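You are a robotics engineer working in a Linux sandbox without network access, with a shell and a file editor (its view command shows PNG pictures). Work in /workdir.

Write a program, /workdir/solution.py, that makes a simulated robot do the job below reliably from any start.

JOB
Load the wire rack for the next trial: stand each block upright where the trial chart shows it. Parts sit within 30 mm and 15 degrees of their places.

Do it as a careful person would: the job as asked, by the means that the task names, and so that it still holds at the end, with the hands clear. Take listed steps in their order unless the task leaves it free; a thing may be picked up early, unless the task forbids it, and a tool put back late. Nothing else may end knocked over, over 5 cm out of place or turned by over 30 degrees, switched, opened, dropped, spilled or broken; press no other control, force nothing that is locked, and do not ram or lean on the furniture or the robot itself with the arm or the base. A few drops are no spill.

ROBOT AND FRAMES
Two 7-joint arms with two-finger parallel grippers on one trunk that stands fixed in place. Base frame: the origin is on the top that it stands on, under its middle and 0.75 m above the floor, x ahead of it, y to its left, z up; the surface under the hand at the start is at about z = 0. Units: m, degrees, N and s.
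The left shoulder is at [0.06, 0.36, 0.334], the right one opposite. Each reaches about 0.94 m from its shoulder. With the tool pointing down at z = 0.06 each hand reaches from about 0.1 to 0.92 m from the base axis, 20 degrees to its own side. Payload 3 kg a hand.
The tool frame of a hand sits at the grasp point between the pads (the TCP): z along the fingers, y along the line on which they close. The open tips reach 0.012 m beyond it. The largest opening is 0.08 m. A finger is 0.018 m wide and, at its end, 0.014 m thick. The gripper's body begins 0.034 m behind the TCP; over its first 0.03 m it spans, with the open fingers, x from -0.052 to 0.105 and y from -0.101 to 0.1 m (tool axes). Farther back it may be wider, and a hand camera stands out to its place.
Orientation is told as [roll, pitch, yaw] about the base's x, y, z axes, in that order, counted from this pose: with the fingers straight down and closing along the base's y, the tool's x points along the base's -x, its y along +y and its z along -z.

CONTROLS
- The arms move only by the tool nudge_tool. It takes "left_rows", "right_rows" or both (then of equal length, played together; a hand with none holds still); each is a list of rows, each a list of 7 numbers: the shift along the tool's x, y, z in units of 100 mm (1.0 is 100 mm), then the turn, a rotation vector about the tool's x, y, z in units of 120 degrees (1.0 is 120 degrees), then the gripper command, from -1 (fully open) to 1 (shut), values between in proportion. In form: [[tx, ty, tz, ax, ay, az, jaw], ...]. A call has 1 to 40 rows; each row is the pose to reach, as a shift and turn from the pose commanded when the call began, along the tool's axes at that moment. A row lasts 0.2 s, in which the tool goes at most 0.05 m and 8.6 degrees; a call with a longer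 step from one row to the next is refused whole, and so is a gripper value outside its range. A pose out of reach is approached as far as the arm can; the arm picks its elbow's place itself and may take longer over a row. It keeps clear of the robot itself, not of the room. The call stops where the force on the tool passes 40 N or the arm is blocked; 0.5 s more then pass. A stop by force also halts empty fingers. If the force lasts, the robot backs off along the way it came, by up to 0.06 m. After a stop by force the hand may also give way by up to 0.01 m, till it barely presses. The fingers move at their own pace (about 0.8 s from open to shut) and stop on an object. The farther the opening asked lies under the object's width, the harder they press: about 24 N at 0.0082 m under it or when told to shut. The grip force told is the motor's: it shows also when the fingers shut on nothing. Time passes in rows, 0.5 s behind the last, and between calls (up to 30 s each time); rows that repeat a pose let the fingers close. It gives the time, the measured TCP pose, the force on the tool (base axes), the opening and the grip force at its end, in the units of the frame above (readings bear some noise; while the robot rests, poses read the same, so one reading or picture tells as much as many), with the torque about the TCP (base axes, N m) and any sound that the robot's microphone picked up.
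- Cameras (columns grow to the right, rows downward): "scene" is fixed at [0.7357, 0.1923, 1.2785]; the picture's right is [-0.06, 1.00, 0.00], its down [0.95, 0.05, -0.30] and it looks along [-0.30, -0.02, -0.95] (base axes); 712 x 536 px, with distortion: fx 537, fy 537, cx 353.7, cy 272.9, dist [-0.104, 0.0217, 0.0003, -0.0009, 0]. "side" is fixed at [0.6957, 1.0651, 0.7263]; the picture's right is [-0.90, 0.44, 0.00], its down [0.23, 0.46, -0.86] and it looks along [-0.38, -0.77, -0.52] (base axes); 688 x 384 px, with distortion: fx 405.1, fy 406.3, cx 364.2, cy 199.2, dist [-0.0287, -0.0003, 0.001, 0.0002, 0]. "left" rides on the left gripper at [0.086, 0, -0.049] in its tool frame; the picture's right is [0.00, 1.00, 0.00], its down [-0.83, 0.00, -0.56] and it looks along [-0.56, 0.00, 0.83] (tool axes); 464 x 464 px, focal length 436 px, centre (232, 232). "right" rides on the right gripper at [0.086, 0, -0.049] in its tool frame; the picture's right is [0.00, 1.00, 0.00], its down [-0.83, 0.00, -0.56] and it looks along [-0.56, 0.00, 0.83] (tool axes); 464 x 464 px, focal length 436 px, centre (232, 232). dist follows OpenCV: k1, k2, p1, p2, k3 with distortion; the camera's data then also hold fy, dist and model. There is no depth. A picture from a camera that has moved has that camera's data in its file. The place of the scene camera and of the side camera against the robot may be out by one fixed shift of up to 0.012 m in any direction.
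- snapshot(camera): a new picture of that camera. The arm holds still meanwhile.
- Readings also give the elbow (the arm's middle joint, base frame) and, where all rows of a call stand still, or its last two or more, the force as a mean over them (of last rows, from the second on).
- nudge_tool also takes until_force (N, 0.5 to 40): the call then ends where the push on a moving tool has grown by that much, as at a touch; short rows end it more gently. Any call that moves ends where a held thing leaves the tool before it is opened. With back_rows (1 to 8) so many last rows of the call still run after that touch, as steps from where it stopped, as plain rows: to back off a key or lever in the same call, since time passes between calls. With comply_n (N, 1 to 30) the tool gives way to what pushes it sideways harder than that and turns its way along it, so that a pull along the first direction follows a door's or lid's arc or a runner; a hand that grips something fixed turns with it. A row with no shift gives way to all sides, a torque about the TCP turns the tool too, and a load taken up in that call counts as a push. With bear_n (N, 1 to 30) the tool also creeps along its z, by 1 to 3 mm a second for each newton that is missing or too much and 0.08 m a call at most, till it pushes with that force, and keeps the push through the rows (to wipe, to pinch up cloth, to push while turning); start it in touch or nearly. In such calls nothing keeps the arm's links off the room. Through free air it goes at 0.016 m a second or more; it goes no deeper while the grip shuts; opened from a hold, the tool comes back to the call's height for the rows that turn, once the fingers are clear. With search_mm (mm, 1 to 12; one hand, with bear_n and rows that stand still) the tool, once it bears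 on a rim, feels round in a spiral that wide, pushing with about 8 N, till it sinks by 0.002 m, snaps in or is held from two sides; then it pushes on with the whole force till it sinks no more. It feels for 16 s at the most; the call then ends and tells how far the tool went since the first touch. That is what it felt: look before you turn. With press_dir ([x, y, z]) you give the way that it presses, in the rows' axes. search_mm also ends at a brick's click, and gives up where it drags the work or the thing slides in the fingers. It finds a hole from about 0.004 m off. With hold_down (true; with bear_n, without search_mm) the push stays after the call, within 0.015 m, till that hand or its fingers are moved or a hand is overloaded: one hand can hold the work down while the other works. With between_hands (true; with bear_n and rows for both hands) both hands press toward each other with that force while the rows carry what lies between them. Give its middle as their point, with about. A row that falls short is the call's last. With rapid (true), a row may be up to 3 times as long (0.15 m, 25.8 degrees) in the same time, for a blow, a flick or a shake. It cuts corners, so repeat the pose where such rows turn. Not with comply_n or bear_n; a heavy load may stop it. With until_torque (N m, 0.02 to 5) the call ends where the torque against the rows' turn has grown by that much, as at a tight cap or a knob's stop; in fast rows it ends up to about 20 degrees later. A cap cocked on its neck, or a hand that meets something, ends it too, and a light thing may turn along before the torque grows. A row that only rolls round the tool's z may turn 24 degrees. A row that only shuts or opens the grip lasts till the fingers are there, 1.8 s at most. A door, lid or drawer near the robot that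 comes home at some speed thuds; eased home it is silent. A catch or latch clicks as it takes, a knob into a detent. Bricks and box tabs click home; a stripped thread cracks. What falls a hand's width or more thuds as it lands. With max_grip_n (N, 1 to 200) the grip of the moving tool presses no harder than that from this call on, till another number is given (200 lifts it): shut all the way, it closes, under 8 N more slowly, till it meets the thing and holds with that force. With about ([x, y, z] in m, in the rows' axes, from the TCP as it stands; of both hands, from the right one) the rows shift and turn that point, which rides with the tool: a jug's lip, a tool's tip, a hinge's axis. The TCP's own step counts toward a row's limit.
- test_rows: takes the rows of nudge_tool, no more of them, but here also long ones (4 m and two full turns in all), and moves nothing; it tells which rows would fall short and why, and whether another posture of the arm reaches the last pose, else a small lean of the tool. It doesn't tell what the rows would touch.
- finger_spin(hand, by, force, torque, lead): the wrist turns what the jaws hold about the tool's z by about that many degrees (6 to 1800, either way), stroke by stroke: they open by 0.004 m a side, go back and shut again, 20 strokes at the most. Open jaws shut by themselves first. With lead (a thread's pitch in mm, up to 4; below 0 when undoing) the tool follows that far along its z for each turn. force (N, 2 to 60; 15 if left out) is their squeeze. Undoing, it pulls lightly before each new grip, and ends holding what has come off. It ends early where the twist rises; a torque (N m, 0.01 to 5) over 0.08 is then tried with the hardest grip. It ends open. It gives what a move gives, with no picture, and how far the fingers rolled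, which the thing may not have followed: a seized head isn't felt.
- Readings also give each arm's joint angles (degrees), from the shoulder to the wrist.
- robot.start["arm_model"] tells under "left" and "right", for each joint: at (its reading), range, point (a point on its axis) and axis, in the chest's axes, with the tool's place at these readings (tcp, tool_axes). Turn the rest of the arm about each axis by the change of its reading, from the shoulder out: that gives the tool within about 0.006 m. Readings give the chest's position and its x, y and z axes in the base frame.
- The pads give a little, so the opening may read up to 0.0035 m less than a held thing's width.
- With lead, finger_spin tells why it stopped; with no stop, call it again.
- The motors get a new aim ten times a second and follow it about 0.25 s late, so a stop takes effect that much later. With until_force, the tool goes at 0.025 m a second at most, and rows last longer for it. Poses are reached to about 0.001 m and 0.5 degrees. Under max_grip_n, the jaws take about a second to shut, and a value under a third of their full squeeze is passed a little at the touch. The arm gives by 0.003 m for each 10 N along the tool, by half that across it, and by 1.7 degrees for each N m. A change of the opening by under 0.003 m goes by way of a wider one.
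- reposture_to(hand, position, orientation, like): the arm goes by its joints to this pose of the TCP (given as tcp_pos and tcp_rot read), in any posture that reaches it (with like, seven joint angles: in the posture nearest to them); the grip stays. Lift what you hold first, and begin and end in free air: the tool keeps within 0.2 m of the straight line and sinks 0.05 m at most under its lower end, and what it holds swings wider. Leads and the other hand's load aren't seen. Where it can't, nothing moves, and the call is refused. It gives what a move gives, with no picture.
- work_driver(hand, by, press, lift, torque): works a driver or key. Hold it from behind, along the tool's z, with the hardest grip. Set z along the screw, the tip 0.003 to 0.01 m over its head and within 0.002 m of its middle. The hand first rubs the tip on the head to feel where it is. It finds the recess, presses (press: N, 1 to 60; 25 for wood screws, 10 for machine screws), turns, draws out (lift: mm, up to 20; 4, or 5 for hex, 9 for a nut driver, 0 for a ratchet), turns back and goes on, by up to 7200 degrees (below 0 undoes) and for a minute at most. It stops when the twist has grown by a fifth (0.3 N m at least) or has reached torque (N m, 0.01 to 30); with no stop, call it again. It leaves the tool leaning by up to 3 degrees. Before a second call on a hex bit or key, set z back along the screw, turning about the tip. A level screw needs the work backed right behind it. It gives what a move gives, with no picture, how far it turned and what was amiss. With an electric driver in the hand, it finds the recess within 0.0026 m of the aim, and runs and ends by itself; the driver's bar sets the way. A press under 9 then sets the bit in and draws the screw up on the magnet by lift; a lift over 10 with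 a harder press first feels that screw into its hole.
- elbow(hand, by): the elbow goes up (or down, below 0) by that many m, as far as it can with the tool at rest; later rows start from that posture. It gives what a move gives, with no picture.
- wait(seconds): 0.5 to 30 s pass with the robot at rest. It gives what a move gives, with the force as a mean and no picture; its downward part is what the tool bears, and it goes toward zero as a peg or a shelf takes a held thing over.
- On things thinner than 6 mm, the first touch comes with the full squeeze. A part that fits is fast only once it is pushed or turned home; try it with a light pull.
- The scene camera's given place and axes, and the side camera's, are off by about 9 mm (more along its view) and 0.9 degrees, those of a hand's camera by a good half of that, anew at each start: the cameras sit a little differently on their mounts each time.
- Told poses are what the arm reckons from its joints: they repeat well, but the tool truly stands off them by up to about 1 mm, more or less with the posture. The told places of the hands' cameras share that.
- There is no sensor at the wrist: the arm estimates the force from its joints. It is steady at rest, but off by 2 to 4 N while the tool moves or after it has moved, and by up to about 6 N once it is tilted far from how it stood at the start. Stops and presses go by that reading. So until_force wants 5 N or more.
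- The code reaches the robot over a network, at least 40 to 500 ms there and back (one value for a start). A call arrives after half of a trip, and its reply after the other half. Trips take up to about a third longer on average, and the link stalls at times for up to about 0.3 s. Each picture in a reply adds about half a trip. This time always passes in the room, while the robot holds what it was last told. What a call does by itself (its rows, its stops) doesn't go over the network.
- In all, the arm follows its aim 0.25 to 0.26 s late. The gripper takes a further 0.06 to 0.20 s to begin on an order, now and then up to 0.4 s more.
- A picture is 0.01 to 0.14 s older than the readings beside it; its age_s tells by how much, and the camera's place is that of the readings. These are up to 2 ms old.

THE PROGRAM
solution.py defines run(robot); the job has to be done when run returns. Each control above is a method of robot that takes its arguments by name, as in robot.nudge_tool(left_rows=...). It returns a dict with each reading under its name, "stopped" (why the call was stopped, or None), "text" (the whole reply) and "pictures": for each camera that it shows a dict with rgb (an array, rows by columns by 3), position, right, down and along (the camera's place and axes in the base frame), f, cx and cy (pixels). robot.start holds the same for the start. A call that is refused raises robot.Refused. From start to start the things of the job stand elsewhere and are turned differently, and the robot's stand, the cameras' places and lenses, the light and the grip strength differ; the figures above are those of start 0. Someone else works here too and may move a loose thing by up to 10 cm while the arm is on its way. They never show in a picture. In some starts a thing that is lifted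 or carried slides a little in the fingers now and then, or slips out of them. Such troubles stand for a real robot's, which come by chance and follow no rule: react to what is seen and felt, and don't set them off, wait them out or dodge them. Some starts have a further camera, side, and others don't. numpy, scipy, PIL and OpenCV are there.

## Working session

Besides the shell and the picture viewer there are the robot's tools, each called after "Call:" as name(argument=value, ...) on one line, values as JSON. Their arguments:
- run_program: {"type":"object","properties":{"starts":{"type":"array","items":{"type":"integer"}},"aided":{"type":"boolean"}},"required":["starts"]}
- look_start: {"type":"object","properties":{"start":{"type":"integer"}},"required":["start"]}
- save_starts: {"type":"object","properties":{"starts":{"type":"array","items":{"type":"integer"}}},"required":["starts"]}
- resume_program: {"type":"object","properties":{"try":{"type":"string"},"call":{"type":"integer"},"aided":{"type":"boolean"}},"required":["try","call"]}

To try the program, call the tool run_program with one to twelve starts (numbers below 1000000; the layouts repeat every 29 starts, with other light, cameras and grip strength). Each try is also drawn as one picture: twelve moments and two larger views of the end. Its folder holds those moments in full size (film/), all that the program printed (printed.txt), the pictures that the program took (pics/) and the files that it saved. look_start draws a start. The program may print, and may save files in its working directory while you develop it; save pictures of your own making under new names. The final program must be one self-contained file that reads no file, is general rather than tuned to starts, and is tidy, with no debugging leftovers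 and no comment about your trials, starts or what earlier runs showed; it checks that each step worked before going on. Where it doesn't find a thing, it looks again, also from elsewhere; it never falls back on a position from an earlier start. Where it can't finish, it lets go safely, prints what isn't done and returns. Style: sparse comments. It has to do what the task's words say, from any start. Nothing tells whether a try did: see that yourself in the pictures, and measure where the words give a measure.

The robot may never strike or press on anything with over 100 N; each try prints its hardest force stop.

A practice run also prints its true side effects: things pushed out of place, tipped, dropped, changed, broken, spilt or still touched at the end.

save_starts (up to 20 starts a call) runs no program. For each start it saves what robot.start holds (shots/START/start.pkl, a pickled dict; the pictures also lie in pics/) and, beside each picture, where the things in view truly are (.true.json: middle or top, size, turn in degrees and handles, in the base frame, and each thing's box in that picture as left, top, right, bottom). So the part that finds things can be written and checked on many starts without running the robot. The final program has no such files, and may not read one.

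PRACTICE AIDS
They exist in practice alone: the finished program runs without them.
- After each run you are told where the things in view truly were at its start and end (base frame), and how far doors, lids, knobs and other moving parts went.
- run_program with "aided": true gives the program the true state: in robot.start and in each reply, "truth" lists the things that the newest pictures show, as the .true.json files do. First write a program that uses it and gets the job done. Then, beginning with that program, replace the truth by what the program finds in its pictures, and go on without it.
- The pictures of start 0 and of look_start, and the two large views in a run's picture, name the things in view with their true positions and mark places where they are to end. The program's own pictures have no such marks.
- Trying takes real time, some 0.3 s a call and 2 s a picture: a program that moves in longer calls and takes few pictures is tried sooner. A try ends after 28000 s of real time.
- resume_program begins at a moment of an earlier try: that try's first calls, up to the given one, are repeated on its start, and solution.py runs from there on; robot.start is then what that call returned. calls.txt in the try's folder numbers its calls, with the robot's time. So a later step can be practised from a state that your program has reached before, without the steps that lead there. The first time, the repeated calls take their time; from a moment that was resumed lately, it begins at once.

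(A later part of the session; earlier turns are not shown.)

```bash
cd /workdir; sed -n 1,300p final.py
```

```text
"""Loads the wire rack with the blocks as the trial chart shows them."""
import itertools
from collections import Counter
from contextlib import suppress

import cv2
import numpy as np
from scipy.ndimage import map_coordinates
from scipy.optimize import linear_sum_assignment
from scipy.spatial.distance import cdist
from scipy.spatial.transform import Rotation

SIDES = ("left", "right")
UP = np.array([0.0, 0.0, 1.0])
TOOL_DOWN = np.diag([-1.0, 1.0, -1.0])
BLOCK_HALF = np.array([0.027, 0.027, 0.051])
CORNERS = np.array(list(itertools.product((-1, 1), repeat=3)), float)
EDGES = np.array([(a, b) for a, b in itertools.combinations(range(8), 2) if a ^ b in (1, 2, 4)])
EDGE_SIDES = (CORNERS[EDGES[:, 0]] + CORNERS[EDGES[:, 1]]) / 2
RANDOM = np.random.default_rng(0)


# ---------------------------------------------------------------- geometry

def dot(a, b):
    return np.einsum("...i,...i->...", a, b)


def norm(v):
    return np.sqrt(dot(v, v))


def unit(v):
    return v / (norm(v)[..., None] + 1e-12)


def turn(axes, degrees):
    return Rotation.from_euler(axes, degrees, degrees=True).as_matrix()


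def from_rotvec(v):
    return Rotation.from_rotvec(v.reshape(-1, 3)).as_matrix().reshape(v.shape + (3,))


def to_rotvec(R):
    return Rotation.from_matrix(R.reshape(-1, 3, 3)).as_rotvec().reshape(R.shape[:-1])


def rotate(R, v):
    return np.einsum("...ij,...j->...i", R, v)


def inverse(R):
    return np.swapaxes(R, -1, -2)


def angle_between(a, b):
    return np.degrees(np.arccos(np.clip(dot(unit(a), unit(b)), -1, 1)))


def grid_points(low, high, step):
    return np.array(list(itertools.product(*(np.arange(a, b, step) for a, b in zip(low, high)))))


class Box:
    def __init__(self, centre, axes=np.eye(3), half=BLOCK_HALF):
        self.centre = np.array(centre, float)
        self.axes = np.array(axes, float)
        self.half = np.array(half, float)

    def corners(self):
        return self.world(CORNERS * self.half)

    def world(self, local):
        return self.centre + np.asarray(local) @ self.axes.T

    def local(self, world):
        return (np.asarray(world) - self.centre) @ self.axes

    def part(self, low, high):
        low, high = np.array(low), np.array(high)
        return Box(self.world((low + high) / 2), self.axes, abs(high - low) / 2)

    def carried(self, p, R):
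        """This box, given in a frame at (p, R), in the frame outside."""
        return Box(p + R @ self.centre, R @ self.axes, self.half)

    def seen_from(self, p, R):
        return Box((self.centre - p) @ R, R.T @ self.axes, self.half)

    def distance(self, points):
        beyond = abs(self.local(points)) - self.half
        return norm(np.maximum(beyond, 0)) + np.minimum(beyond.max(-1), 0)


TABLE = Box((0, 0, 0))


def span(low, high):
    return TABLE.part(low, high)


def in_sight(eyes, points, boxes, margin=0.002):
    """Whether the lines from eyes to points pass clear of some boxes."""
    free = np.ones(np.broadcast(eyes, points).shape[:-1], bool)
    for box in boxes:
        start = box.local(eyes)
        ray = box.local(points) - start + 1e-12
        ends = np.stack([(-box.half - margin - start) / ray, (box.half + margin - start) / ray])
        near, far = ends.min(0).max(-1), ends.max(0).min(-1)
        free &= (near > far) | (near > 1) | (far < 0)
    return free


def box_gap(c1, R1, h1, c2, R2, h2):
    """Widest separating-axis gap between pairs of boxes; below 0 where they overlap."""
    R = inverse(R1) @ R2
    t = rotate(inverse(R1), c2 - c1)
    A = abs(R)
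    gap = np.maximum((abs(t) - h1 - rotate(A, h2)).max(-1),
                     (abs(rotate(inverse(R), t)) - h2 - rotate(inverse(A), h1)).max(-1))
    i, j = [1, 2, 0], [2, 0, 1]
    reach = (h1[..., i, None] * A[..., j, :] + h1[..., j, None] * A[..., i, :]
             + h2[..., None, i] * A[..., j] + h2[..., None, j] * A[..., i])
    apart = abs(t[..., j, None] * R[..., i, :] - t[..., i, None] * R[..., j, :]) - reach
    length = np.sqrt(np.maximum(1 - R * R, 1e-4))
    return np.maximum(gap, np.where(length > 0.05, apart / length, -1).max((-1, -2)))


def gap_between(a, b):
    return float(box_gap(a.centre, a.axes, a.half, b.centre, b.axes, b.half))


def swept_gaps(parts, P, R, obstacles, enough=0.03):
    """The least gap between boxes that ride on the poses (P, R) and some obstacles, for each pose."""
    (c1, R1, h1), (c2, R2, h2) = ([np.array(v) for v in zip(*((b.centre, b.axes, b.half) for b in boxes))]
                                  for boxes in (parts, obstacles))
    shape, P, R = P.shape[:-1], P.reshape(-1, 3), R.reshape(-1, 3, 3)
    centres = P[:, None] + rotate(R[:, None], c1)
    near = np.stack([box.distance(centres) for box in obstacles], -1) < norm(h1)[:, None] + enough
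    pose, part, other = np.nonzero(near)
    gaps = np.full(len(P), enough)
    np.minimum.at(gaps, pose, box_gap(centres[pose, part], R[pose] @ R1[part], h1[part],
                                      c2[other], R2[other], h2[other]))
    return gaps.reshape(shape)


# ---------------------------------------------------------------- the robot's body

UPPER, FORE, CROOK, WRIST, TOOL = 0.316, 0.384, 0.0825, 0.088, 0.207
CHAIN = [(0, 0, 0), (0, -1, 0), (0, 1, UPPER), (CROOK, 1, 0), (-CROOK, -1, FORE), (0, 1, 0), (WRIST, 1, 0)]
# link, centre in that link's frame, radius
LINK_BALLS = np.array([
    (0, 0, -0.04, -0.08, 0.062), (1, 0, 0, 0.06, 0.068), (1, 0, 0, -0.06, 0.068), (1, 0, -0.08, 0.035, 0.066),
    (1, 0, -0.15, 0, 0.064), (2, 0, 0, -0.10, 0.062), (2, 0.035, 0.025, -0.055, 0.062), (2, 0.0825, 0.055, 0, 0.06),
    (3, 0, 0, 0.055, 0.06), (3, -0.04, 0.045, 0.03, 0.062), (3, -0.0825, 0.10, 0, 0.061),
    (4, 0, 0, -0.225, 0.06), (4, 0, 0.045, -0.18, 0.05), (4, 0, 0.075, -0.135, 0.038),
    (4, 0, 0.085, -0.09, 0.038), (4, 0, 0.088, -0.045, 0.042), (4, 0, 0.08, 0, 0.056),
    (5, 0, 0, -0.02, 0.053), (5, 0, 0, 0.015, 0.052), (5, 0.045, 0.015, 0.005, 0.052),
    (5, 0.088, 0.05, 0, 0.05), (5, 0.088, 0.015, 0, 0.05), (5, 0.088, -0.015, 0, 0.048),
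    (5, 0.088, -0.045, 0, 0.047), (5, 0.088, -0.075, 0, 0.046)])
BALL_LINKS, BALL_RADII = LINK_BALLS[:, 0].astype(int), LINK_BALLS[:, 4]
SHOULDER_BALLS, WRIST_BALLS = 5, 15
HAND_BALLS = np.array([(0, y, z, 0.031) for y in (-0.08, -0.04, 0, 0.04, 0.08) for z in (-0.052, -0.086)]
                      + [(0, y, z, 0.02) for y in (-0.046, 0.046) for z in (-0.002, -0.022)]
                      + [(-0.033, 0, -0.067, 0.031), (0.05, 0, -0.072, 0.026), (0.086, 0, -0.057, 0.029)])
HAND_BOXES = [span((-0.023, -0.101, -0.104), (0.023, 0.101, -0.034)),
              span((-0.052, -0.017, -0.088), (-0.02, 0.017, -0.047)),
              span((0.02, -0.014, -0.095), (0.06, 0.014, -0.055)),
              span((0.06, -0.016, -0.078), (0.106, 0.016, -0.038))]
STAND = [span((-0.11, -0.027, 0), (0.07, 0.027, 0.106)), span((-0.035, -0.052, 0), (0.035, 0.052, 0.07)),
         Box((-0.125, 0, 0.52), turn("y", -17), (0.03, 0.022, 0.45))]
CAMERA_AT = np.array([0.086, 0, -0.049])
CAMERA_AXES = turn("y", -34.1) @ np.array([[0, -1, 0], [1, 0, 0], [0, 0, 1.0]])
OPEN = 0.08


def finger_boxes(opening):
    return [span((-wide, s * opening / 2, start), (wide, s * (opening / 2 + thick), end)) for s in (-1, 1)
            for wide, thick, start, end in ((0.009, 0.015, -0.008, 0.012), (0.01, 0.021, -0.02, -0.008),
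                                            (0.011, 0.026, -0.034, -0.02))]


class KeepOut(Box):
    """Part of the cylinder round an arm's column that the robot's own control keeps the hands out of."""


class Arm:
    """Kinematics of one arm. Postures are in radians, with the same signs for both arms."""

    def __init__(self, name, start):
        self.name = name
        self.side = 1 if name == "left" else -1
        model = start["arm_model"][name]
        self.shoulder = np.array(start["chest position"]) + model["point"][0]
        self.signs = np.array([-self.side, 1, -self.side, -1, -self.side, -1, -self.side])
        limits = self.posture(np.array(model["range"]).T)
        self.low, self.high = limits.min(0), limits.max(0)
        self.high[3], self.low[5] = np.radians([-30, 38])  # short of a straight elbow and a folded wrist
        self.ball_centres = LINK_BALLS[:, 1:4].copy()
        self.ball_centres[np.arange(len(LINK_BALLS)), np.where(BALL_LINKS % 2, 2, 1)] *= -self.side
        self.boxes = HAND_BOXES + [span((-0.033, 0, -0.142), (0.033, self.side * 0.092, -0.104))]
        self.hand_balls = np.vstack([HAND_BALLS, (0, self.side * 0.064, -0.123, 0.038)])
        x, y, _ = self.shoulder
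        self.column = [span((x - 0.07, y - 0.07, 0), (x + 0.07, y + 0.07, 0.15)),
                       span((x - 0.16, y - 0.098, 0), (x + 0.02, y + 0.098, 0.1)),
                       span((x - 0.055, y - 0.055, 0.15), (x + 0.055, y + 0.055, 0.21))]
        self.keep_out = [KeepOut((x, y, 0.105), turn("z", a), (0.102, 0.0273, 0.105)) for a in range(0, 180, 30)]

    def posture(self, reading):
        return np.radians(np.asarray(reading) * self.signs + [0, 0, 0, 0, 0, 180, 0])

    def frames(self, q):
        """Origins and axes of the seven links and the tool, for an array of postures."""
        origins, axes = np.empty(q.shape[:-1] + (8, 3)), np.empty(q.shape[:-1] + (8, 3, 3))
        (x, y, z), p = np.eye(3), self.shoulder
        cos, sin = np.cos(q)[..., None], np.sin(q)[..., None]
        for i, (ahead, twist, along) in enumerate(CHAIN):
            if twist:
                y, z = twist * z, -twist * y
            if ahead or along:
                p = p + ahead * x + along * z
            x, y = cos[..., i, :] * x + sin[..., i, :] * y, cos[..., i, :] * y - sin[..., i, :] * x
            origins[..., i, :], axes[..., i, :, 0], axes[..., i, :, 1], axes[..., i, :, 2] = p, x, y, z
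        origins[..., 7, :], axes[..., 7, :, :] = p + TOOL * z, axes[..., 6, :, :] * (-1, -1, 1)
        return origins, axes

    def tool(self, q):
        origins, axes = self.frames(q)
        return origins[..., 7, :], axes[..., 7, :, :]

    def elbow_height(self, q):
        return self.frames(q)[0][..., 3, 2]

    def balls(self, origins, axes):
        return np.concatenate([origins[..., k, None, :] + self.ball_centres[BALL_LINKS == k] @ inverse(axes[..., k, :, :])
                               for k in range(6)], -2)

    def hand(self, opening):
        return self.boxes + finger_boxes(opening)

    def slack(self, q):
        return (np.minimum(q - self.low, self.high - q) * (1, 1, 1, 2.5, 1, 1.3, 1)).min(-1)

    def postures(self, p, R, count=60):
        """Every way to hold the tool at a pose, sampled along the last joint."""
        q7 = np.linspace(self.low[6], self.high[6], count)
        x6, y6 = np.outer(np.sin(q7), R[:, 1]) - np.outer(np.cos(q7), R[:, 0]), -R[:, 2]
        z6 = np.cross(x6, y6)
        V = p - TOOL * R[:, 2] - WRIST * x6 - self.shoulder
        a, b = np.hypot(UPPER, CROOK), np.hypot(FORE, CROOK)
        found = []
        with np.errstate(invalid="ignore"):
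            q4 = (np.arccos((a * a + b * b - dot(V, V)) / (2 * a * b)) - np.pi
                  - np.arctan(CROOK / UPPER) - np.arctan(CROOK / FORE))
            c, s = np.cos(q4)[:, None], np.sin(q4)[:, None]
            vx, vy = CROOK * (c - 1) + UPPER * s, FORE - CROOK * s + UPPER * c
            for branch in (1, -1):
                q6 = np.arctan2(dot(V, x6), V @ y6) + branch * np.arccos(vy[:, 0] / np.hypot(dot(V, x6), V @ y6))
                y4 = np.sin(q6)[:, None] * x6 + np.cos(q6)[:, None] * y6
                x4 = (V - vy * y4) / vx
                z4 = np.cross(x4, y4)
                x3, z3 = c * x4 - s * y4, s * x4 + c * y4
                found += [np.stack([np.arctan2(m * z3[:, 1], m * z3[:, 0]), m * np.arccos(z3[:, 2]),
                                    np.arctan2(-m * z4[:, 2], -m * x3[:, 2]), q4,
                                    np.arctan2(dot(z6, x4), dot(z6, z4)), q6 % (2 * np.pi), q7], -1) for m in (1, -1)]
            found = np.concatenate(found)
            return found[self.slack(found) > 0]

    def step(self, q, p, R, wish=0):
        """The least change of the joints toward a pose, as the arm's own control takes it, and the tool's miss."""
        origins, axes = self.frames(q)
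        z = axes[:, :7, :, 2]
        J = np.concatenate([np.cross(z, origins[:, 7:] - origins[:, :7]), z], -1)
        twist = R @ inverse(axes[:, 7])
        miss = np.concatenate([p - origins[:, 7], (twist - inverse(twist))[:, [2, 0, 1], [1, 2, 0]] / 2], -1)
        wish = np.broadcast_to(wish, q.shape)
        push = np.linalg.solve(inverse(J) @ J + 1e-6 * np.eye(6), (miss - rotate(inverse(J), wish))[..., None])
        return q + wish + rotate(J, push[..., 0])

    def follow(self, q, P, R):
        """The postures along tool paths (paths by steps), and where the joints would have to jump."""
        track = [q]
        for t in range(P.shape[1]):
            track.append(self.step(self.step(track[-1], P[:, t], R[:, t]), P[:, t], R[:, t]))
        track = np.stack(track, 1)
        return track[:, 1:], abs(np.diff(track, axis=1)).max(-1) > 0.24


# ---------------------------------------------------------------- seeing boxes

FLANKS = np.array([-9, -7.5, -6, -4.5, -3, 3, 4.5, 6, 7.5, 9])
ANCHOR_SLACK = np.repeat([0.001, 0.015, 0.0003], 3)
LEVEL_SLACK = np.array([0.0008, 0.01, 0.01, 0.001, 0.001, 0.0012])
MOUNT_PLAY = np.array([0.004, 0.004, 0.008, 0.007, 0.007, 0.009])


class View:
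    """One picture with its camera and the depth of the robot's own parts."""
```

```bash
cd /workdir; cat src/h_job.py
```

```text
# ---------------------------------------------------------------- the job

MOST_MOVES, MOST_TRIES, MOST_MISHAPS = 8, 16, 30
# the opening beyond the block's width, the hand's shift and turn against its faces, price
GRIPS = [(0.022, 0, 0, 0), (0.013, 0, 0, 0.5)]
SHIFTED_GRIPS = [(0.02, 0.005, 0, 1), (0.02, -0.005, 0, 1), (0.026, 0.008, 0, 1.5), (0.026, -0.008, 0, 1.5)]
SKEW_GRIPS = [(0.026, way * aside, way * twist, price) for aside, twist, price in ((0, 10, 2), (-0.004, 10, 2.5), (0, 20, 3))
              for way in (1, -1)]
STANDING_LEANS = (0, 25, -25, 57, 45, -55, -70, 70)
LAYING_LEANS = (90, -90, 65, -65, 120, -120, 135, -135, 40, -40, 155, -155)


def grip_pose(block, lean):
    """The tool's pose on a block, leaning by some degrees from the block's top toward its -x side."""
    slant, end = min(abs(lean), 180 - abs(lean)), 1 if abs(lean) <= 90 else -1
    x = np.interp(slant, (0, 25, 55, 60, 90), (0, 0.006, 0.011, 0.012, 0.004)) * -np.sign(lean)
    down = np.interp(slant, (0, 25, 60, 90), (0.022, 0.018, 0.018, 0.045))
    return block.world((x, 0, end * (block.half[2] - down))), block.axes @ turn("y", -lean) @ TOOL_DOWN


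def holding(place, load):
    """The tool's pose at which a load stands in a place."""
    R = place.axes @ load.axes.T
    return place.centre - R @ load.centre, R


class Pick:
    """A grip on one face of a block, and the ways to it."""

    def __init__(self, block, face, goal, opening, price):
        self.block, self.face, self.goal, self.opening, self.price = block, face, goal, opening, price
        self.arm, self.load = goal.mover.arm, goal.mover.load

    def landed(self, place):
        """The block's pose once it is set down in a place."""
        return Block(place.centre, place.axes @ turn("z", -90 * self.face), place.level, self.block.half).settled()


class Drop:
    """A place for a load, and the ways to it."""

    def __init__(self, place, goal, price):
        self.place, self.goal, self.price = place, goal, price
        self.cost = price + goal.effort.min()


class Job(Bench):
    def __init__(self, robot):
        super().__init__(robot)
        self.moves, self.tries, self.mishaps, self.false_alarms = Counter(), Counter(), Counter(), Counter()
        self.urgent = set()

    def shelter(self, block):
        """The share of the ways from a block that should lead backward before they rise."""
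        if block.level in self.rack.shelves[1:]:
            return 1
        return 0.5 * (block.level is TABLE and self.rack.distance(block.centre) < 0.07)

    def in_place(self, block):
        shelf = self.rack.shelves[block.slot // 4]
        x, y, _ = shelf.local(block.centre) - (0, SLOT_PITCH * (1.5 - block.slot % 4), 0)
        yaw = angle_between(block.axes[:, 0], shelf.axes[:, 0]) % 90
        return block.level is shelf and block.upright() and np.hypot(x, y) < 0.023 and min(yaw, 90 - yaw) < 11

    def shows_number(self, block, axes):
        """Whether a block in the rack with these axes has its number in front; waived once it has been moved often."""
        x, y, _ = self.rack.axes[:, 0] @ axes
        return block.numbered[round(np.arctan2(y, x) / (np.pi / 2)) % 4] or self.tries[block.slot] >= 5

    # -------- choosing what to move

    def slot_places(self, slot, half):
        """Poses in which a block is in a slot, each with a price. The outer ones leave the hand room at the posts."""
        shelf, across = self.rack.shelves[slot // 4], (1.5 - slot % 4) / 1.5
        if slot < 4:
            ways = [(SLOT_DEPTH, 0.15, yaw, 0) for yaw in (0, 90, -90)]
        elif abs(across) == 1:
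            ways = [(SLOT_DEPTH, 0.141, 5, 0), (SLOT_DEPTH, 0.137, 0, 0.5), (-0.011, 0.137, 0, 2)]
        else:
            ways = [(SLOT_DEPTH, 0.141, 0, 0), (-0.01, 0.141, 0, 1.5), (-0.01, 0.141, 5, 2), (-0.01, 0.141, -5, 2),
                    (SLOT_DEPTH, 0.12, 0, 2.5), (SLOT_DEPTH, 0.165, 0, 2.5)]
        return [(Block(shelf.world((x, y * across, half[2])), shelf.axes @ turn("z", yaw * np.sign(across)), shelf, half),
                 price) for x, y, yaw, price in ways]

    def best_drop(self, mover, places, count=40):
        """The cheapest of some places for a load, or None."""
        best, others = None, [b for b in mover.room.boxes if isinstance(b, Block)]
        for place, price in places:
            if (not best or price + 1.5 < best.cost) and all(gap_between(place, b) > 0.003 for b in others):
                opening = 2 * place.half[:2].max() + 0.01
                goal = station(mover, *holding(place, mover.load), place, opening, self.shelter(place), count=count)
                if goal and (not best or price + goal.effort.min() < best.cost):
                    best = Drop(place, goal, price)
        return best

    def picks(self, mover, block, grips, faces=range(4)):
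        """For each of some faces of a block, the first of some grips that works."""
        for face in faces:
            for extra, aside, twist, price in grips:
                held = block.turned("z", 90 * face)
                opening = min(2 * held.half[1] + extra, OPEN)
                held = Box(held.world((0, aside, 0)), held.axes @ turn("z", twist))
                goal = station(mover, *holding(held, mover.load), block, opening, self.shelter(block), True)
                if goal:
                    yield Pick(block, face, goal, opening, price)
                    break

    def mover_for(self, arm, room, block, lean):
        return Mover(arm, room, block.seen_from(*grip_pose(block, lean)))

    def transfer(self, pick, drop):
        pick.goal.lead_to(drop.goal)
        price = pick.price + drop.price + (pick.arm not in self.busy) + 2 * self.mishaps[pick.block.slot, pick.arm]
        return price + pick.goal.effort.min(), pick, drop

    def slot_drops(self, arm, room, block):
        """Drops that set a block in its slot, one for each lean of the hand."""
        from_above = block.slot < 4 and block.upright() and self.shelter(block) < 1
        for lean in (0, 25) if from_above else (57, 61, 53):
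            drop = self.best_drop(self.mover_for(arm, room, block, lean), self.slot_places(block.slot, block.half))
            if drop:
                yield drop

    def direct(self, block):
        """Transfers of a block straight to its slot, and the drops that can set it there."""
        room, transfers, able = self.room(without=block), [], []
        grips = GRIPS + SHIFTED_GRIPS * (block.level is not TABLE)
        for arm in self.arms:
            for drop in self.slot_drops(arm, room, block):
                able.append(drop)
                faces = [k for k in range(4) if self.shows_number(block, drop.place.axes @ turn("z", -90 * k))]
                own = [self.transfer(pick, drop) for pick in self.picks(drop.goal.mover, block, grips, faces)]
                transfers += own
                if any(cost < 9 for cost, _, _ in own):
                    break
        return transfers, sorted(able, key=lambda drop: drop.cost)

    def lanes(self, but):
        """The table in front of the bottom slots that are still to fill."""
        return [self.rack.shelves[2].part((-0.25, y - 0.11, 0), (-0.06, y + 0.11, 0.1))
                for b in self.blocks if b is not but and b.slot >= 8 and not self.in_place(b)
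                for y in [0.094 * (9.5 - b.slot)]]

    def free_spots(self, block, count, lying=False):
        """Random places on the table with room round them, each with a price."""
        middle, lanes, spots = self.rack.centre[1], self.lanes(block), []
        others = self.besides(block) + self.fixed.boxes[:-1]
        awkward = [b for b in self.besides(block) if b.slot in self.urgent or not b.upright()]
        for x, y in RANDOM.uniform((0.14, middle - 0.6), (0.44, min(middle + 0.5, 0.75)), (count, 2)):
            axes = turn("yz", (90, RANDOM.uniform(0, 360)) if lying else (0, RANDOM.uniform(-100, 100)))
            spot = Block((x, y, 0), axes, TABLE, block.half).settled()
            if (min(b.distance(spot.centre) for b in others) > (0.1 if lying else 0.08)
                    and all(b.distance(spot.centre) > 0.16 for b in awkward)):
                in_lanes = sum(gap_between(spot, lane) < 0 for lane in lanes)
                spots.append((spot, 1.5 * in_lanes + 2 * norm(spot.centre - block.centre)))
        return sorted(spots, key=lambda s: s[1])

    def any_picks(self, room, block, leans):
        picks = []
        for grips in (GRIPS, SHIFTED_GRIPS + SKEW_GRIPS):
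            for lean in leans:
                if len(picks) < (3 if block.upright() else 6):
                    picks += [pick for arm in self.arms
                              for pick in self.picks(self.mover_for(arm, room, block, lean), block, grips)]
            if picks:
                break
        return picks

    def stepping_stones(self, room, block, able, lying):
        """Spots on the table, the best first, each with the turn that one of some drops gives a block taken from it."""
        stones = []
        for spot, price in self.free_spots(block, 300, lying):
            for drop in able[:3]:
                mover = Mover(drop.goal.mover.arm, room, drop.goal.mover.load)
                goal = station(mover, *holding(spot, mover.load), spot, OPEN, self.shelter(spot), True, 12)
                if goal:
                    goal.lead_to(drop.goal)
                    stones.append((price + drop.price + goal.effort.min(), spot, drop.place.axes @ spot.axes.T))
                    break
            if not able:
                stones.append((price, spot, None))
            if len(stones) % 10 == 0:
                yield from sorted(stones, key=lambda stone: stone[0])
                stones = []
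        yield from sorted(stones, key=lambda stone: stone[0])

    def staging(self, block, able=(), lying=False):
        """Transfers of a block to a spot on the table, if possible one from which it can go on to its slot."""
        room = self.room(without=block)
        picks = self.any_picks(room, block, LAYING_LEANS if lying else STANDING_LEANS)
        if not picks:
            return []
        for _, spot, onward in itertools.islice(self.stepping_stones(room, block, able, lying), 20):
            transfers = []
            for mover, place in itertools.product({pick.goal.mover for pick in picks},
                                                  [spot.turned("z", a) for a in (0, 90, -90, 180)]):
                fitting = [pick for pick in picks if pick.goal.mover is mover
                           and (lying or not able or self.shows_number(block, onward @ pick.landed(place).axes))]
                drop = fitting and self.best_drop(mover, [(place, 0)], 12)
                transfers += [(pick.price + pick.goal.effort.min() + drop.cost, pick, drop) for pick in fitting if drop]
            if transfers:
                best = {pick.arm: (pick, drop) for _, pick, drop in sorted(transfers, key=lambda t: -t[0])}
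                return [self.transfer(*pair) for pair in best.values()]
        return []

    def clearing(self, block, able):
        """For each neighbour which keeps the hand from a block or from its slot, transfers that take it away."""
        spot = block.centre if able else self.slot_places(block.slot, block.half)[0][0].centre
        near = sorted((b for b in self.besides(block) if norm((b.centre - spot) * (1, 1, 2)) < 0.22),
                      key=lambda b: norm(b.centre - spot))
        for count in range(len(near) + 1):
            room = Room([b for b in self.besides(block) if b not in near[:count]], base=self.fixed)
            if (self.any_picks(room, block, STANDING_LEANS + LAYING_LEANS * (not block.upright())) if able else
                    any(next(self.slot_drops(arm, room, block), None) for arm in self.arms)):
                self.urgent.add(block.slot)
                for neighbour in reversed(near[:count]):
                    if self.movable(neighbour):
                        yield self.staging(neighbour, self.direct(neighbour)[1])
                return

    def movable(self, block):
        return (self.moves[block.slot] < MOST_MOVES and self.tries[block.slot] < MOST_TRIES
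                and self.mishaps.total() < MOST_MISHAPS)

    def slides(self, block):
        """Ways to draw a block over its level to where it can be gripped, each with the shift that it gives."""
        room, level, up = self.room(without=block), block.level, block.level.axes[:, 2]
        movers = [Mover(arm, room) for arm in self.arms if abs(up @ block.axes).max() > 0.95]
        holds = [(mover, *touch) for mover in movers for touch in touches(mover, block)]
        solid = {b: min(gap_between(block, b) - 0.002, 0.002) for b in room.boxes if not isinstance(b, KeepOut)}
        shifts = [length * level.axes @ turn("z", a)[0] for length in (0.03, 0.06, 0.1, 0.15) for a in range(0, 360, 30)]
        for shift in sorted(shifts, key=lambda s: norm(block.centre + s - np.mean(room.open_table, 0)) + 1.2 * norm(s)):
            way = [Box(block.centre + t * shift + 0.003 * up, block.axes, block.half) for t in np.linspace(0.2, 1, 5)]
            off_rack = level is self.rack.shelves[2] and self.rack.distance(way[-1].centre) > 0.04
            end = Block(way[-1].centre, block.axes, TABLE if off_rack else level, block.half).settled()
            if (holds and (end.level is TABLE or level.local(end.centre)[0] > FRONT + 0.012)
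                    and all(gap_between(b, other) > least for b in way for other, least in solid.items())
                    and self.any_picks(room, end, STANDING_LEANS if block.upright() else LAYING_LEANS)):
                holds.sort(key=lambda hold: round(norm(hold[1] - block.centre + 0.015 * unit(shift)), 3))
                goals = (slideway(mover, block, p, R, shift, self.shelter(block)) for mover, _, p, R in holds)
                yield from ((goal, shift) for goal in itertools.islice(filter(None, goals), 2))

    def attempts(self):
        """Tries the possible next moves, the best first, and tells of each whether it was begun.

        Blocks that have fallen or are astray in the rack come first."""
        waiting = sorted((b for b in self.blocks if not self.in_place(b) and self.movable(b)),
                         key=lambda b: (b.level is TABLE, b.slot // 4, b.slot % 4 in (1, 2), b.slot))
        strays = [b for b in waiting if b.level is not TABLE or not b.upright() or b.slot in self.urgent]
        for group in (strays, [b for b in waiting if b not in strays]):
            able = {}
            for block in group:
                transfers, able[block] = self.direct(block)
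                yield self.try_transfers(transfers)
            in_way = {b: b.level is not TABLE or not b.upright() or any(gap_between(b, lane) < 0 for lane in self.lanes(b))
                      for b in group}
            for block in sorted(group, key=lambda b: (self.moves[b.slot], not able[b], not in_way[b])):
                if able[block] or in_way[block]:
                    yield self.try_transfers(self.staging(block, able[block]))
                if not block.upright():
                    yield self.try_transfers(self.staging(block, able[block], lying=True))
                    yield self.try_sliding(block)
            for block in group:
                yield from map(self.try_transfers, self.clearing(block, able[block]))
        yield from (self.try_sliding(b) for b in waiting if b.level is TABLE and b.upright())

    # -------- moving a block

    def way_to(self, goal):
        """Parks the other arm and plans an empty hand's way into a goal."""
        arm = goal.mover.arm
        self.park(self.body.other(arm))
        goal.mover = Mover(arm, self.room(arm))
        return route(goal.mover, self.body.posture(arm), goal)

    def try_transfers(self, transfers):
        for _, pick, drop in sorted(transfers, key=lambda transfer: transfer[0])[:2]:
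            fetch = self.way_to(pick.goal)
            drop.goal.mover = Mover(pick.arm, self.room(pick.arm, pick.block), pick.load)
            carry = fetch and route(drop.goal.mover, fetch.root().q, drop.goal)
            if carry:
                self.carry_out(pick, drop, fetch, carry)
                return True
        return False

    def try_sliding(self, block):
        for goal, shift in itertools.islice(self.slides(block), 6):
            fetch = self.way_to(goal)
            if fetch:
                self.busy.add(goal.mover.arm)
                self.tries[block.slot] += 1
                with suppress(Halted):
                    self.slide(goal, fetch, shift, block.level.axes[:, 2])
                    block.centre = block.centre + shift
                self.review(block.centre)
                return True
        return False

    def slide(self, goal, fetch, shift, up):
        """Presses lightly on a block with the fingertips and draws it along."""
        body, arm = self.body, goal.mover.arm
        P, R = body.travel(goal, fetch)
        body.grip(arm, 0)
        try:
            body.move(arm, P[:SLIDE_STEPS:-1], R[:SLIDE_STEPS:-1], 0.02, until_force=10)
            with suppress(Halted):
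                body.move(arm, [P[SLIDE_STEPS] - 0.008 * up], R[:1], 0.0012, until_force=6)
            with suppress(Halted):
                body.move(arm, [body.pose(arm)[0] + shift], R[:1], 0.004, bear_n=8, press_dir=(-up @ R[0]).tolist())
        finally:
            body.back_out(arm, P + np.outer(np.arange(len(P)) <= SLIDE_STEPS, 0.014 * up), R)
            body.grip(arm, OPEN)

    def carry_out(self, pick, drop, fetch, carry):
        """Moves a block. After any trouble it frees the hand and looks again."""
        arm, block = pick.arm, pick.block
        self.busy.add(arm)
        self.tries[block.slot] += 1
        try:
            self.take(pick, fetch)
            self.deliver(pick, drop, carry)
        except Halted as trouble:
            print(f"The block for {slot_name(block.slot)}: {trouble}")
            self.mishaps[block.slot, arm] += 1
            known = block.centre
            spot = self.body.pose(arm)[0] if self.body.jaw[arm.name] == 1 else known
            self.set_aside(pick)
            self.review(spot)
            unmoved = any(b.slot == block.slot and norm(b.centre - known) < 0.004 for b in self.blocks)
            self.false_alarms[block.slot] = (self.false_alarms[block.slot] + 1) * unmoved

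    def check(self, block, arm):
        """Halts if the hand's camera does not show a block where it should be."""
        views = [self.body.view(arm)]
        seen = self.refit(block, views)
        if (not seen or seems_moved(block, seen, views)) and self.false_alarms[block.slot] < 2:
            raise Halted("it is not seen where it should be")

    def take(self, pick, fetch):
        """Watches a block while reaching for it, and lifts it."""
        body, arm, block = self.body, pick.arm, pick.block
        body.grip(arm, pick.opening)
        P, R = body.travel(pick.goal, fetch)
        try:
            for leg, options in ((slice(-2, 7, -1), {}), (slice(7, None, -1), {"until_force": 10})):
                self.check(block, arm)
                body.move(arm, P[leg], R[leg], 0.02, **options)
            body.grip(arm, 0)
            self.blocks.remove(block)
            if not body.holds(arm):
                body.grip(arm, pick.opening)
                raise Halted("the fingers missed it")
            self.dev('shut', arm)
        finally:
            body.back_out(arm, P, R)

    def deliver(self, pick, drop, carry=None):
        body, arm, block, place = self.body, pick.arm, pick.block, drop.place
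        P, R = body.travel(drop.goal, carry)
        self.dev('carried', arm)
        try:
            body.move(arm, P[:9:-1], R[:9:-1], 0.02)
            body.check_hold(arm)
            self.lower(pick, P[9::-1], R[9::-1], place.level)
            block.put(pick.landed(place))
            block.level = place.level
            self.blocks.append(block)
            self.moves[block.slot] += 1
            self.false_alarms[block.slot] = 0
            body.back_out(arm, P[:9], R[:9])
            self.check(block, arm)
        finally:
            body.back_out(arm, P, R)

    def lower(self, pick, P, R, level):
        """Takes a load along the last of its way till it stands, and lets go."""
        arm, up = pick.arm, level.axes[:, 2]
        with suppress(Halted):
            self.body.move(arm, [*P[:-1], P[-1] + 0.008 * up], R, 0.02, until_force=10)
            self.body.move(arm, [P[-1] - 0.007 * up], R[-1:], 0.0012, until_force=6)
        miss = self.body.pose(arm)[0] - P[-1]
        self.dev('down', arm, miss @ up)
        if not self.body.holds(arm):
            raise Halted("it has left the hand")
        if miss @ up > 0.04 or norm(np.cross(miss, up)) > 0.006:
            raise Halted("something is in its way")
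        if miss @ up < -0.0038 and level is not TABLE and self.mishaps[pick.block.slot, arm] < 2:
            raise Halted("it was not felt to meet the shelf")
        self.body.grip(arm, self.body.gap(arm) + 0.012)

    def set_aside(self, pick):
        """Stands or lays a block that is still in the hand on the table."""
        arm = pick.arm
        for lying in (False, False, True) * 2:
            if self.body.holds(arm):
                spots = [(spot.turned("z", a), price) for spot, price in self.free_spots(pick.block, 150, lying)[:25]
                         for a in (0, 180)]
                drop = self.best_drop(Mover(arm, self.room(arm), pick.load), spots, 12)
                with suppress(Halted):
                    drop and self.deliver(pick, drop)
        if self.body.holds(arm):
            p, R = self.body.pose(arm)
            with suppress(Halted):
                self.body.move(arm, [p * (1, 1, 0)], [R], 0.005, until_force=8)
            self.body.grip(arm, OPEN)
            with suppress(Halted):
                self.body.move(arm, [p], [R], 0.02)
        self.body.grip(arm, OPEN)

    def dev(self, tag, arm, *a):
        pass

    def unfilled(self):
        return sorted(set(range(len(TILES))) - {b.slot for b in self.blocks if self.in_place(b)})

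    def work(self):
        """Fills the rack, and looks it over till it is right. Returns what is not done."""
        if not self.survey():
            return ["the rack or the chart was not found, so no block was moved"]
        idle_rounds = 0
        while self.unfilled() and idle_rounds < 3:
            before = self.tries.total()
            while any(self.attempts()):
                pass
            self.review()
            idle_rounds += self.tries.total() == before
        return [f"{slot_name(slot)} is not filled as the chart shows" for slot in self.unfilled()]


def slot_name(slot):
    return f"place {slot % 4 + 1} of the {('top', 'middle', 'bottom')[slot // 4]} shelf"


def run(robot):
    job = Job(robot)
    undone = job.work()
    for arm in job.arms:
        job.park(arm)
    print("Not done: " + "; ".join(undone) if undone else "All blocks stand where the chart shows them.")
```

```bash
cd /workdir; cat src/g_bench.py
```

```text
# ---------------------------------------------------------------- keeping track of the table

# camera place, heading and angle from straight down, for the left arm; the right arm mirrors them
OVERVIEW = [((0.28, 0.22, 0.68), 80, 30), ((0.30, 0.13, 0.70), 0, 0), ((0.24, 0.2, 0.70), 0, 28),
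            ((0.24, 0.42, 0.70), -20, 28), ((0.30, 0.35, 0.70), 0, 0), ((0.28, 0.55, 0.68), -90, 30),
            ((0.30, 0.56, 0.70), 0, 0)]
CLUTTER = span((-0.1, -1, 0), (1, 1, 0.115))
UNSEEN = [CLUTTER, span((0.43, -0.35, 0), (1, 0.9, 0.52)), span((0.35, -1, 0), (1, 0.1, 0.28)),
          span((-0.1, 0.66, 0), (0.7, 1.1, 0.57))]
BEHIND = span((-1, -2, 0), (-0.25, 2, 0.5))
TABLE_SPOTS = grid_points((0, -0.7), (0.7, 0.9), 0.007)
SHELF_SPOTS = grid_points((-0.06, -0.21), (0.045, 0.21), 0.005)
CLOSE_BY = grid_points((-0.024, -0.024), (0.025, 0.025), 0.003)
AROUND = grid_points((-0.11, -0.11), (0.11, 0.11), 0.005)
LEANING = (20, 40, 55, 70)
RACK_SHOWS, CHART_SHOWS, FAINT_OUTLINE, CLEAR_OUTLINE = 0.38, 0.55, 0.55, 0.75


def camera_pose(eye, heading, angle):
    R = turn("yz", (34.1 - angle, heading)) @ TOOL_DOWN
    return np.array(eye) - R @ CAMERA_AT, R


def outlooks(target, headings, angles, distances):
    """Camera places round a point, and the tool's poses for them."""
    ways = [(target - distance * turn("yz", (-angle, heading)) @ -UP, heading, angle)
            for heading in headings for angle in angles for distance in distances]
    return np.array([way[0] for way in ways]), [camera_pose(*way) for way in ways]


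def seems_moved(old, new, views):
    """Whether two poses of a block look more than a few millimetres apart in any picture."""
    (a, depth), (b, _) = (map(np.array, zip(*(v.project(box.corners()) for v in views))) for box in (old, new))
    return (norm(a - b) * depth / views[0].focal[0]).mean(1).max() > 0.0045


class Bench:
    """What is known of the things on the table, and the looking that keeps it up to date."""

    def __init__(self, robot):
        self.body = Body(robot)
        self.arms = list(self.body.arms.values())
        self.blocks, self.labels, self.rack, self.chart = [], [], None, None
        self.busy = set(self.arms)
        self.furnish()

    def complete(self):
        return len(self.blocks) == len(TILES)

    def furnish(self, wary=False):
        """Sets up the obstacles that stand still. When wary, it allows for a block anywhere on the table or the rack."""
        boxes = self.rack.boxes() + self.rack.furniture() + self.chart.boxes() if self.rack else UNSEEN
        trunk = STAND + [b for arm in self.arms for b in arm.column[1:2] + arm.keep_out]
        self.fixed = self.solid = Room(boxes + trunk + [BEHIND])
        if self.rack:
            self.solid.open_table = self.rack.centre * (0, 1, 0) + [(0.22, -0.33, 0), (0.41, 0.42, 0.35)]
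        if wary:
            room = Room([CLUTTER, self.rack.shelves[0].part((FRONT, -RAIL, 0), (BACK, RAIL, 0.11))], base=self.solid)
            for arm in self.arms:
                if Mover(arm, room).ease(self.body.posture(arm)) < 1:
                    self.park(arm)
            self.fixed = room

    def room(self, arm=None, without=None):
        balls = self.body.balls(self.body.other(arm)) if arm else ()
        return Room(self.besides(without), balls, self.fixed)

    def besides(self, block):
        return [b for b in self.blocks if b is not block]

    def screens(self, block=None):
        """What may stand between a camera and a block."""
        return self.besides(block) + self.rack.boxes() + self.chart.boxes()[1:]

    # -------- moving an empty hand

    def go_to(self, arm, poses, costs=None, alone=True):
        """Takes an empty hand to one of some poses in free air. Returns whether it got there."""
        P, R = (np.array(v)[:, None] for v in zip(*poses))
        goal = Goal(Mover(arm, self.room(None if alone else arm)), P, R, costs)
        if goal:
            goal.effort += 1.5 * np.maximum(abs(goal.q[:, 2]) - np.pi / 2, 0)  # keeps the upper arm from rolling over
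            if alone:
                self.park(self.body.other(arm))
                goal.mover = Mover(arm, self.room(arm))
            self.busy.add(arm)
            with suppress(Halted):
                self.body.travel(goal)
                return True
        return False

    def park(self, arm):
        poses = [((x, arm.side * 0.52, 0.66), turn("z", arm.side * a) @ TOOL_DOWN)
                 for x in (0.26, 0.32) for a in (-30, 0, 30)]
        if arm in self.busy and any(self.go_to(arm, poses, alone=False) for _ in range(2)):
            self.busy.discard(arm)

    def rise(self, arm):
        """Lifts a hand from wherever it starts to above all that may stand on the table."""
        p, R = self.body.pose(arm)
        inward = unit((arm.shoulder - p) * (1, 1, 0))
        mover = Mover(arm, Room([]))
        for slant in (0, 0.3, 0.6, 1):
            P = p + np.linspace(0, max(0.63 - p[2], 0), 12)[:, None] * (UP + slant * inward)
            if mover.ease_along(self.body.posture(arm)[None], P[None], np.tile(R, (1, 12, 1, 1)))[0] > 1.5:
                with suppress(Halted):
                    self.body.move(arm, P[-1:], [R])
                return

    # -------- taking pictures

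    def look(self, target, poses, costs):
        """A list with a picture from one of some poses, or an empty one if no arm gets there."""
        usable = np.flatnonzero(np.isfinite(costs))
        for arm in sorted(self.arms, key=lambda a: norm(a.shoulder - target) - 0.25 * (a in self.busy)):
            if len(usable) and self.go_to(arm, [poses[i] for i in usable], costs[usable]):
                return [self.body.view(arm)]
        return []

    def look_at(self, target, headings, angles, distances):
        eyes, poses = outlooks(target, headings, angles, distances)
        free = in_sight(eyes, target + 0.08 * unit(eyes - target), self.screens(), 0.01)
        return self.look(target, poses, np.where(free, 5 * norm(eyes - target), np.inf))

    def overview(self, stray):
        """Pictures of the whole table from above, the places varied by up to `stray` metres."""
        views = []
        for arm in self.arms:
            for eye, heading, angle in OVERVIEW:
                eye = np.multiply(eye, (1, arm.side, 1)) + RANDOM.uniform(-stray, stray, 3) * (1, 1, 0.3)
                poses = [camera_pose(eye, arm.side * heading + a, angle) for a in (0, -20, 20)]
                if self.go_to(arm, poses, np.array([0, 3, 3])):
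                    views.append(self.body.view(arm))
        return views

    def shelf_views(self):
        return [view for side, z in ((1, 0.14), (1, -0.08), (-1, -0.08), (-1, 0.14)) for view in
                self.look_at(self.rack.world((FRONT, 0.04 * side, z)), self.rack.place[2] - side * np.array([15, 25, 35]),
                             (55, 65, 75), (0.38, 0.44))]

    def views_round(self, spot):
        return [view for heading in (-60, 0, 60) for view in
                self.look_at(spot, heading + np.array([-20, 0, 20]), (25, 40), (0.38, 0.45))]

    # -------- finding things

    def survey(self):
        """Finds the cameras' mounts, the rack, the chart and the blocks. Returns whether the chart could be read."""
        views, mounts = [], self.body.mounts
        for arm in self.arms:
            self.rise(arm)
        for stray in (0, 0.06, 0.1):
            views += self.overview(stray)
            calibrate(views, mounts)
            self.blocks = []
            standing = propose(Outliner(views, 2), TABLE, TABLE_SPOTS, *resting_poses(TABLE, 0), 20)
            for block in self.likely(views, standing, 0.6):
                self.admit(block)
            refine(views, self.blocks, reaches=(5, 4, 3, 2, 2), mounts=mounts)
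            (rack, rack_score), (chart, chart_score) = find_rack(views), find_chart(views)
            if rack_score > RACK_SHOWS and chart_score > CHART_SHOWS:
                self.rack, self.chart = rack, chart
                self.blocks = [block for block in self.blocks if not self.in_rack(block.centre)]
                self.furnish(wary=True)
                if self.read_chart(views):
                    for block in sorted(self.blocks, key=lambda b: b.centre[1]):
                        self.vet(block, views)
                    refine(views, self.blocks, rack.boxes() + chart.boxes()[1:], (3, 2, 2), mounts)
                    self.search(views + self.shelf_views())
                    return True
        return False

    def in_rack(self, points):
        """Whether points are over the bottom shelf."""
        return (abs(self.rack.shelves[2].local(points)[..., :2]) < (BACK, RAIL)).all(-1)

    def admit(self, block):
        """Takes on a new block if one is missing and there is room for it."""
        solid = self.blocks + [arm.column[0] for arm in self.arms] + (self.rack.boxes() if self.rack else [])
        if not self.complete() and all(gap_between(block, box) > -0.008 for box in solid):
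            self.blocks.append(block)
        return block in self.blocks

    def likely(self, views, proposals, least):
        """Fits proposed blocks to the pictures. Returns those whose outlines show, the best first."""
        def rate(block):
            found, shown = np.ravel(refine(views, [block], self.blocks))
            return found * shown / (shown + 0.15)

        rated = {}
        for block in proposals:
            score, propped = rate(block), block.turned()
            if self.rack and block.flat and any(gap_between(block, box) < 0.005 for box in self.screens()):
                propped.flat = False
                score, block = max((score, block), (rate(propped) - 0.06, propped), key=lambda pair: pair[0])
            rated[block] = score
        return sorted((block for block in rated if rated[block] > least), key=rated.get, reverse=True)

    def proposals(self, views, tilts):
        outliner = Outliner(views, lambda view: 1.3 / max(view.origin[2], 0.25), self.blocks)
        table = TABLE_SPOTS[~self.in_rack(np.pad(TABLE_SPOTS, ((0, 0), (0, 1))))]
        for level, tilt in itertools.product([TABLE] + self.rack.shelves, tilts):
            spots = table if level is TABLE else SHELF_SPOTS
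            if tilt % 90 and level is TABLE:
                spots = spots[Room(self.blocks, base=self.solid).distance(np.c_[spots, np.full(len(spots), 0.08)]) < 0.055]
            most = 2 if tilt % 90 else 8 if level is TABLE else 3
            yield from propose(outliner, level, spots, *resting_poses(level, tilt), most)

    def search(self, views):
        """Looks all over for missing blocks, standing, lying or leaning, and gives them their slots."""
        for stray, tilts in ((0, (0, 90)), (0.04, (0, 90)), (0, LEANING), (0.1, (0, 90)), (0, LEANING)):
            if stray and not self.complete():
                views = self.overview(stray) + self.shelf_views()
                self.update(views)
            if not self.complete():
                chances = len(TILES) - len(self.blocks) + 2
                for block in self.likely(views, list(self.proposals(views, tilts)), 0.45):
                    if chances and self.admit(block):
                        chances -= 1
                        self.vet(block, views)
        for block, slot in self.pairs().items():
            block.slot = slot
            self.labels[slot].adopt(block)
        self.blocks = [block for block in self.blocks if block.slot is not None]
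        self.furnish()

    def nearest_views(self, block, views, count):
        inner, others = block.world(CORNERS * block.half / 2), self.besides(block)
        showing = [view for view in views if view.sees(inner, others).mean() > 0.3]
        return sorted(showing, key=lambda view: norm(view.origin - block.centre))[:count]

    def refit(self, block, views):
        """A known block as new pictures show it, or None if it has left its place."""
        views = self.nearest_views(block, views, 4)
        level, (*spot, height), screens = block.level, block.level.local(block.centre), self.screens(block)
        stayed = block.turned()
        found, shown = np.ravel(refine(views, [stayed], screens, (8, 6, 5, 4), anchor=block))
        if shown < 0.4 or found > 0.84:
            return stayed
        outliner = Outliner(views, lambda view: 0.7 / norm(view.origin - block.centre), self.besides(block))
        turns = [from_rotvec(np.radians(a) * level.axes[:, 2]) @ block.axes for a in range(-18, 19, 6)]
        near = propose(outliner, level, spot + CLOSE_BY, height, turns, 1)
        far = [b for tilt in (0, 90) for b in propose(outliner, level, spot + AROUND, *resting_poses(level, tilt), 2)]
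        best, least = (stayed if found > 0.44 else None), max(found + 0.12, 0.7)
        for rival in near + far:
            share, shown = np.ravel(refine(views, [rival], screens, (10, 8, 6, 5, 4, 4)))
            if share > least and shown > 0.6 and all(gap_between(rival, other) > -0.008 for other in screens):
                least = share + 0.05
                best = None if rival in far else rival if seems_moved(block, rival, views) else stayed
        return best

    def check_rack(self, views):
        """Finds the rack anew if some pictures don't show it where it was."""
        rack, score = RodFinder(Rack, views, 1.8, self.blocks).best([self.rack.place])
        if score < RACK_SHOWS or norm(rack.corners() - self.rack.corners()).max() > 0.012:
            rack, score = find_rack(self.overview(0))
            if score > RACK_SHOWS:
                for block in self.blocks:
                    block.level = dict(zip(self.rack.shelves, rack.shelves)).get(block.level, TABLE)
                self.rack = rack
                self.furnish(wary=True)

    def update(self, views):
        """Fits the known blocks to new pictures, and forgets those that have left their places."""
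        for block in list(self.blocks):
            seen = self.refit(block, views)
            if seen:
                block.put(seen)
            else:
                self.blocks.remove(block)

    def review(self, spot=None):
        """Looks again at the rack and the table under a spot, and at the whole table if a block is missing."""
        self.furnish(wary=True)
        views = [] if spot is None or self.rack.distance(spot) < 0 else self.views_round(np.r_[spot[:2], 0.05])
        views += self.shelf_views()
        self.check_rack(views)
        self.update(views)
        if not self.complete():
            views += self.overview(0)
            self.update(views)
        self.search(views)

    # -------- telling the blocks apart

    def read_chart(self, views):
        tiles, headings = [Panel(0.016, 0.018) for _ in TILES], self.chart.place[2] + np.arange(45, 136, 15)
        for _ in range(3):
            new = self.look_at(self.chart.centre, headings, (30, 45, 60), (0.4, 0.46, 0.52))
            chart = RodFinder(Chart, new, 1.8).best([self.chart.place])[0] if new else self.chart
            for view in new or views:
                for tile, at in zip(tiles, chart.world(TILES + (0, 0.001, 0))):
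                    tile.study(Box(at, chart.axes), view, self.blocks + [self.rack])
            if min(tile.sharpness for tile in tiles) > 0.5:
                self.labels = [Label(tile) for tile in tiles]
                return True
            headings = RANDOM.permutation(headings)[:4]
        return False

    def study(self, block, views):
        """Takes the sharpest pictures of a block's sides from some views. Returns how sharp they are."""
        block.sides, block.strips = ([Panel(*size) for _ in range(4)] for size in ((0.02, 0.03), (0.015, 0.048)))
        screens = self.screens(block)
        for view in sorted(views, key=lambda v: norm(v.origin - block.centre)):
            for panel, frame in zip(block.sides + block.strips, 2 * side_frames(block)):
                panel.study(frame, view, screens)
        return np.array([side.sharpness for side in block.sides])

    def inspect(self, block, views):
        """Adds pictures from near a block till two of its sides have been seen sharply."""
        known = self.study(block, views)
        eyes, poses = outlooks(block.centre, range(0, 360, 15), (35, 50, 62, 75), (0.2, 0.24))
        offered = np.array([side.sharpness_from(frame, eyes, views[0].focal[0], self.screens(block))
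                            for side, frame in zip(block.sides, side_frames(block))]).T
        for _ in range(3):
            if np.sort(known)[2] >= SHARP_ENOUGH:
                break
            now, then = (np.sort(np.minimum(s, 1.2 * SHARP_ENOUGH))[..., 2:].sum(-1)
                         for s in (known, np.maximum(known, offered)))
            views += self.look(block.centre, poses, np.where(then > now + 0.2, 12 * (then.max() - then), np.inf))
            known = self.study(block, views)

    def vet(self, block, views):
        """Looks at a new block from nearby, and keeps it only if it has the outline and the look of a missing one."""
        self.inspect(block, views)
        screens = self.screens(block)
        refine(views, [block], screens, (4, 3, 2, 2))
        all_round = refine(views, [block.turned()], self.besides(block), (2,))[0][0]
        close_up = refine(self.nearest_views(block, views, 2), [block.turned()], screens, (5, 4, 4), anchor=block)[0][0]
        block.outline = min(all_round, close_up)
        if block.outline > FAINT_OUTLINE and self.study(block, views).any():
            block.mismatch = np.array([label.mismatch(block) for label in self.labels])
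        pairs = self.pairs()
        self.blocks = [b for b in self.blocks if b in pairs or b.slot is not None or b.outline is None]

    def pairs(self):
        """The free slots of the new blocks that match their tiles well or have a clear outline."""
        new = [b for b in self.blocks if b.slot is None and b.mismatch is not None]
        free = sorted(set(range(len(TILES))) - {b.slot for b in self.blocks})
        costs = np.reshape([block.mismatch[free] for block in new], (len(new), len(free)))
        return {new[i]: free[j] for i, j in zip(*linear_sum_assignment(costs))
                if costs[i, j] < (-0.15 if new[i].outline > CLEAR_OUTLINE else self.labels[free[j]].close_match)}
```

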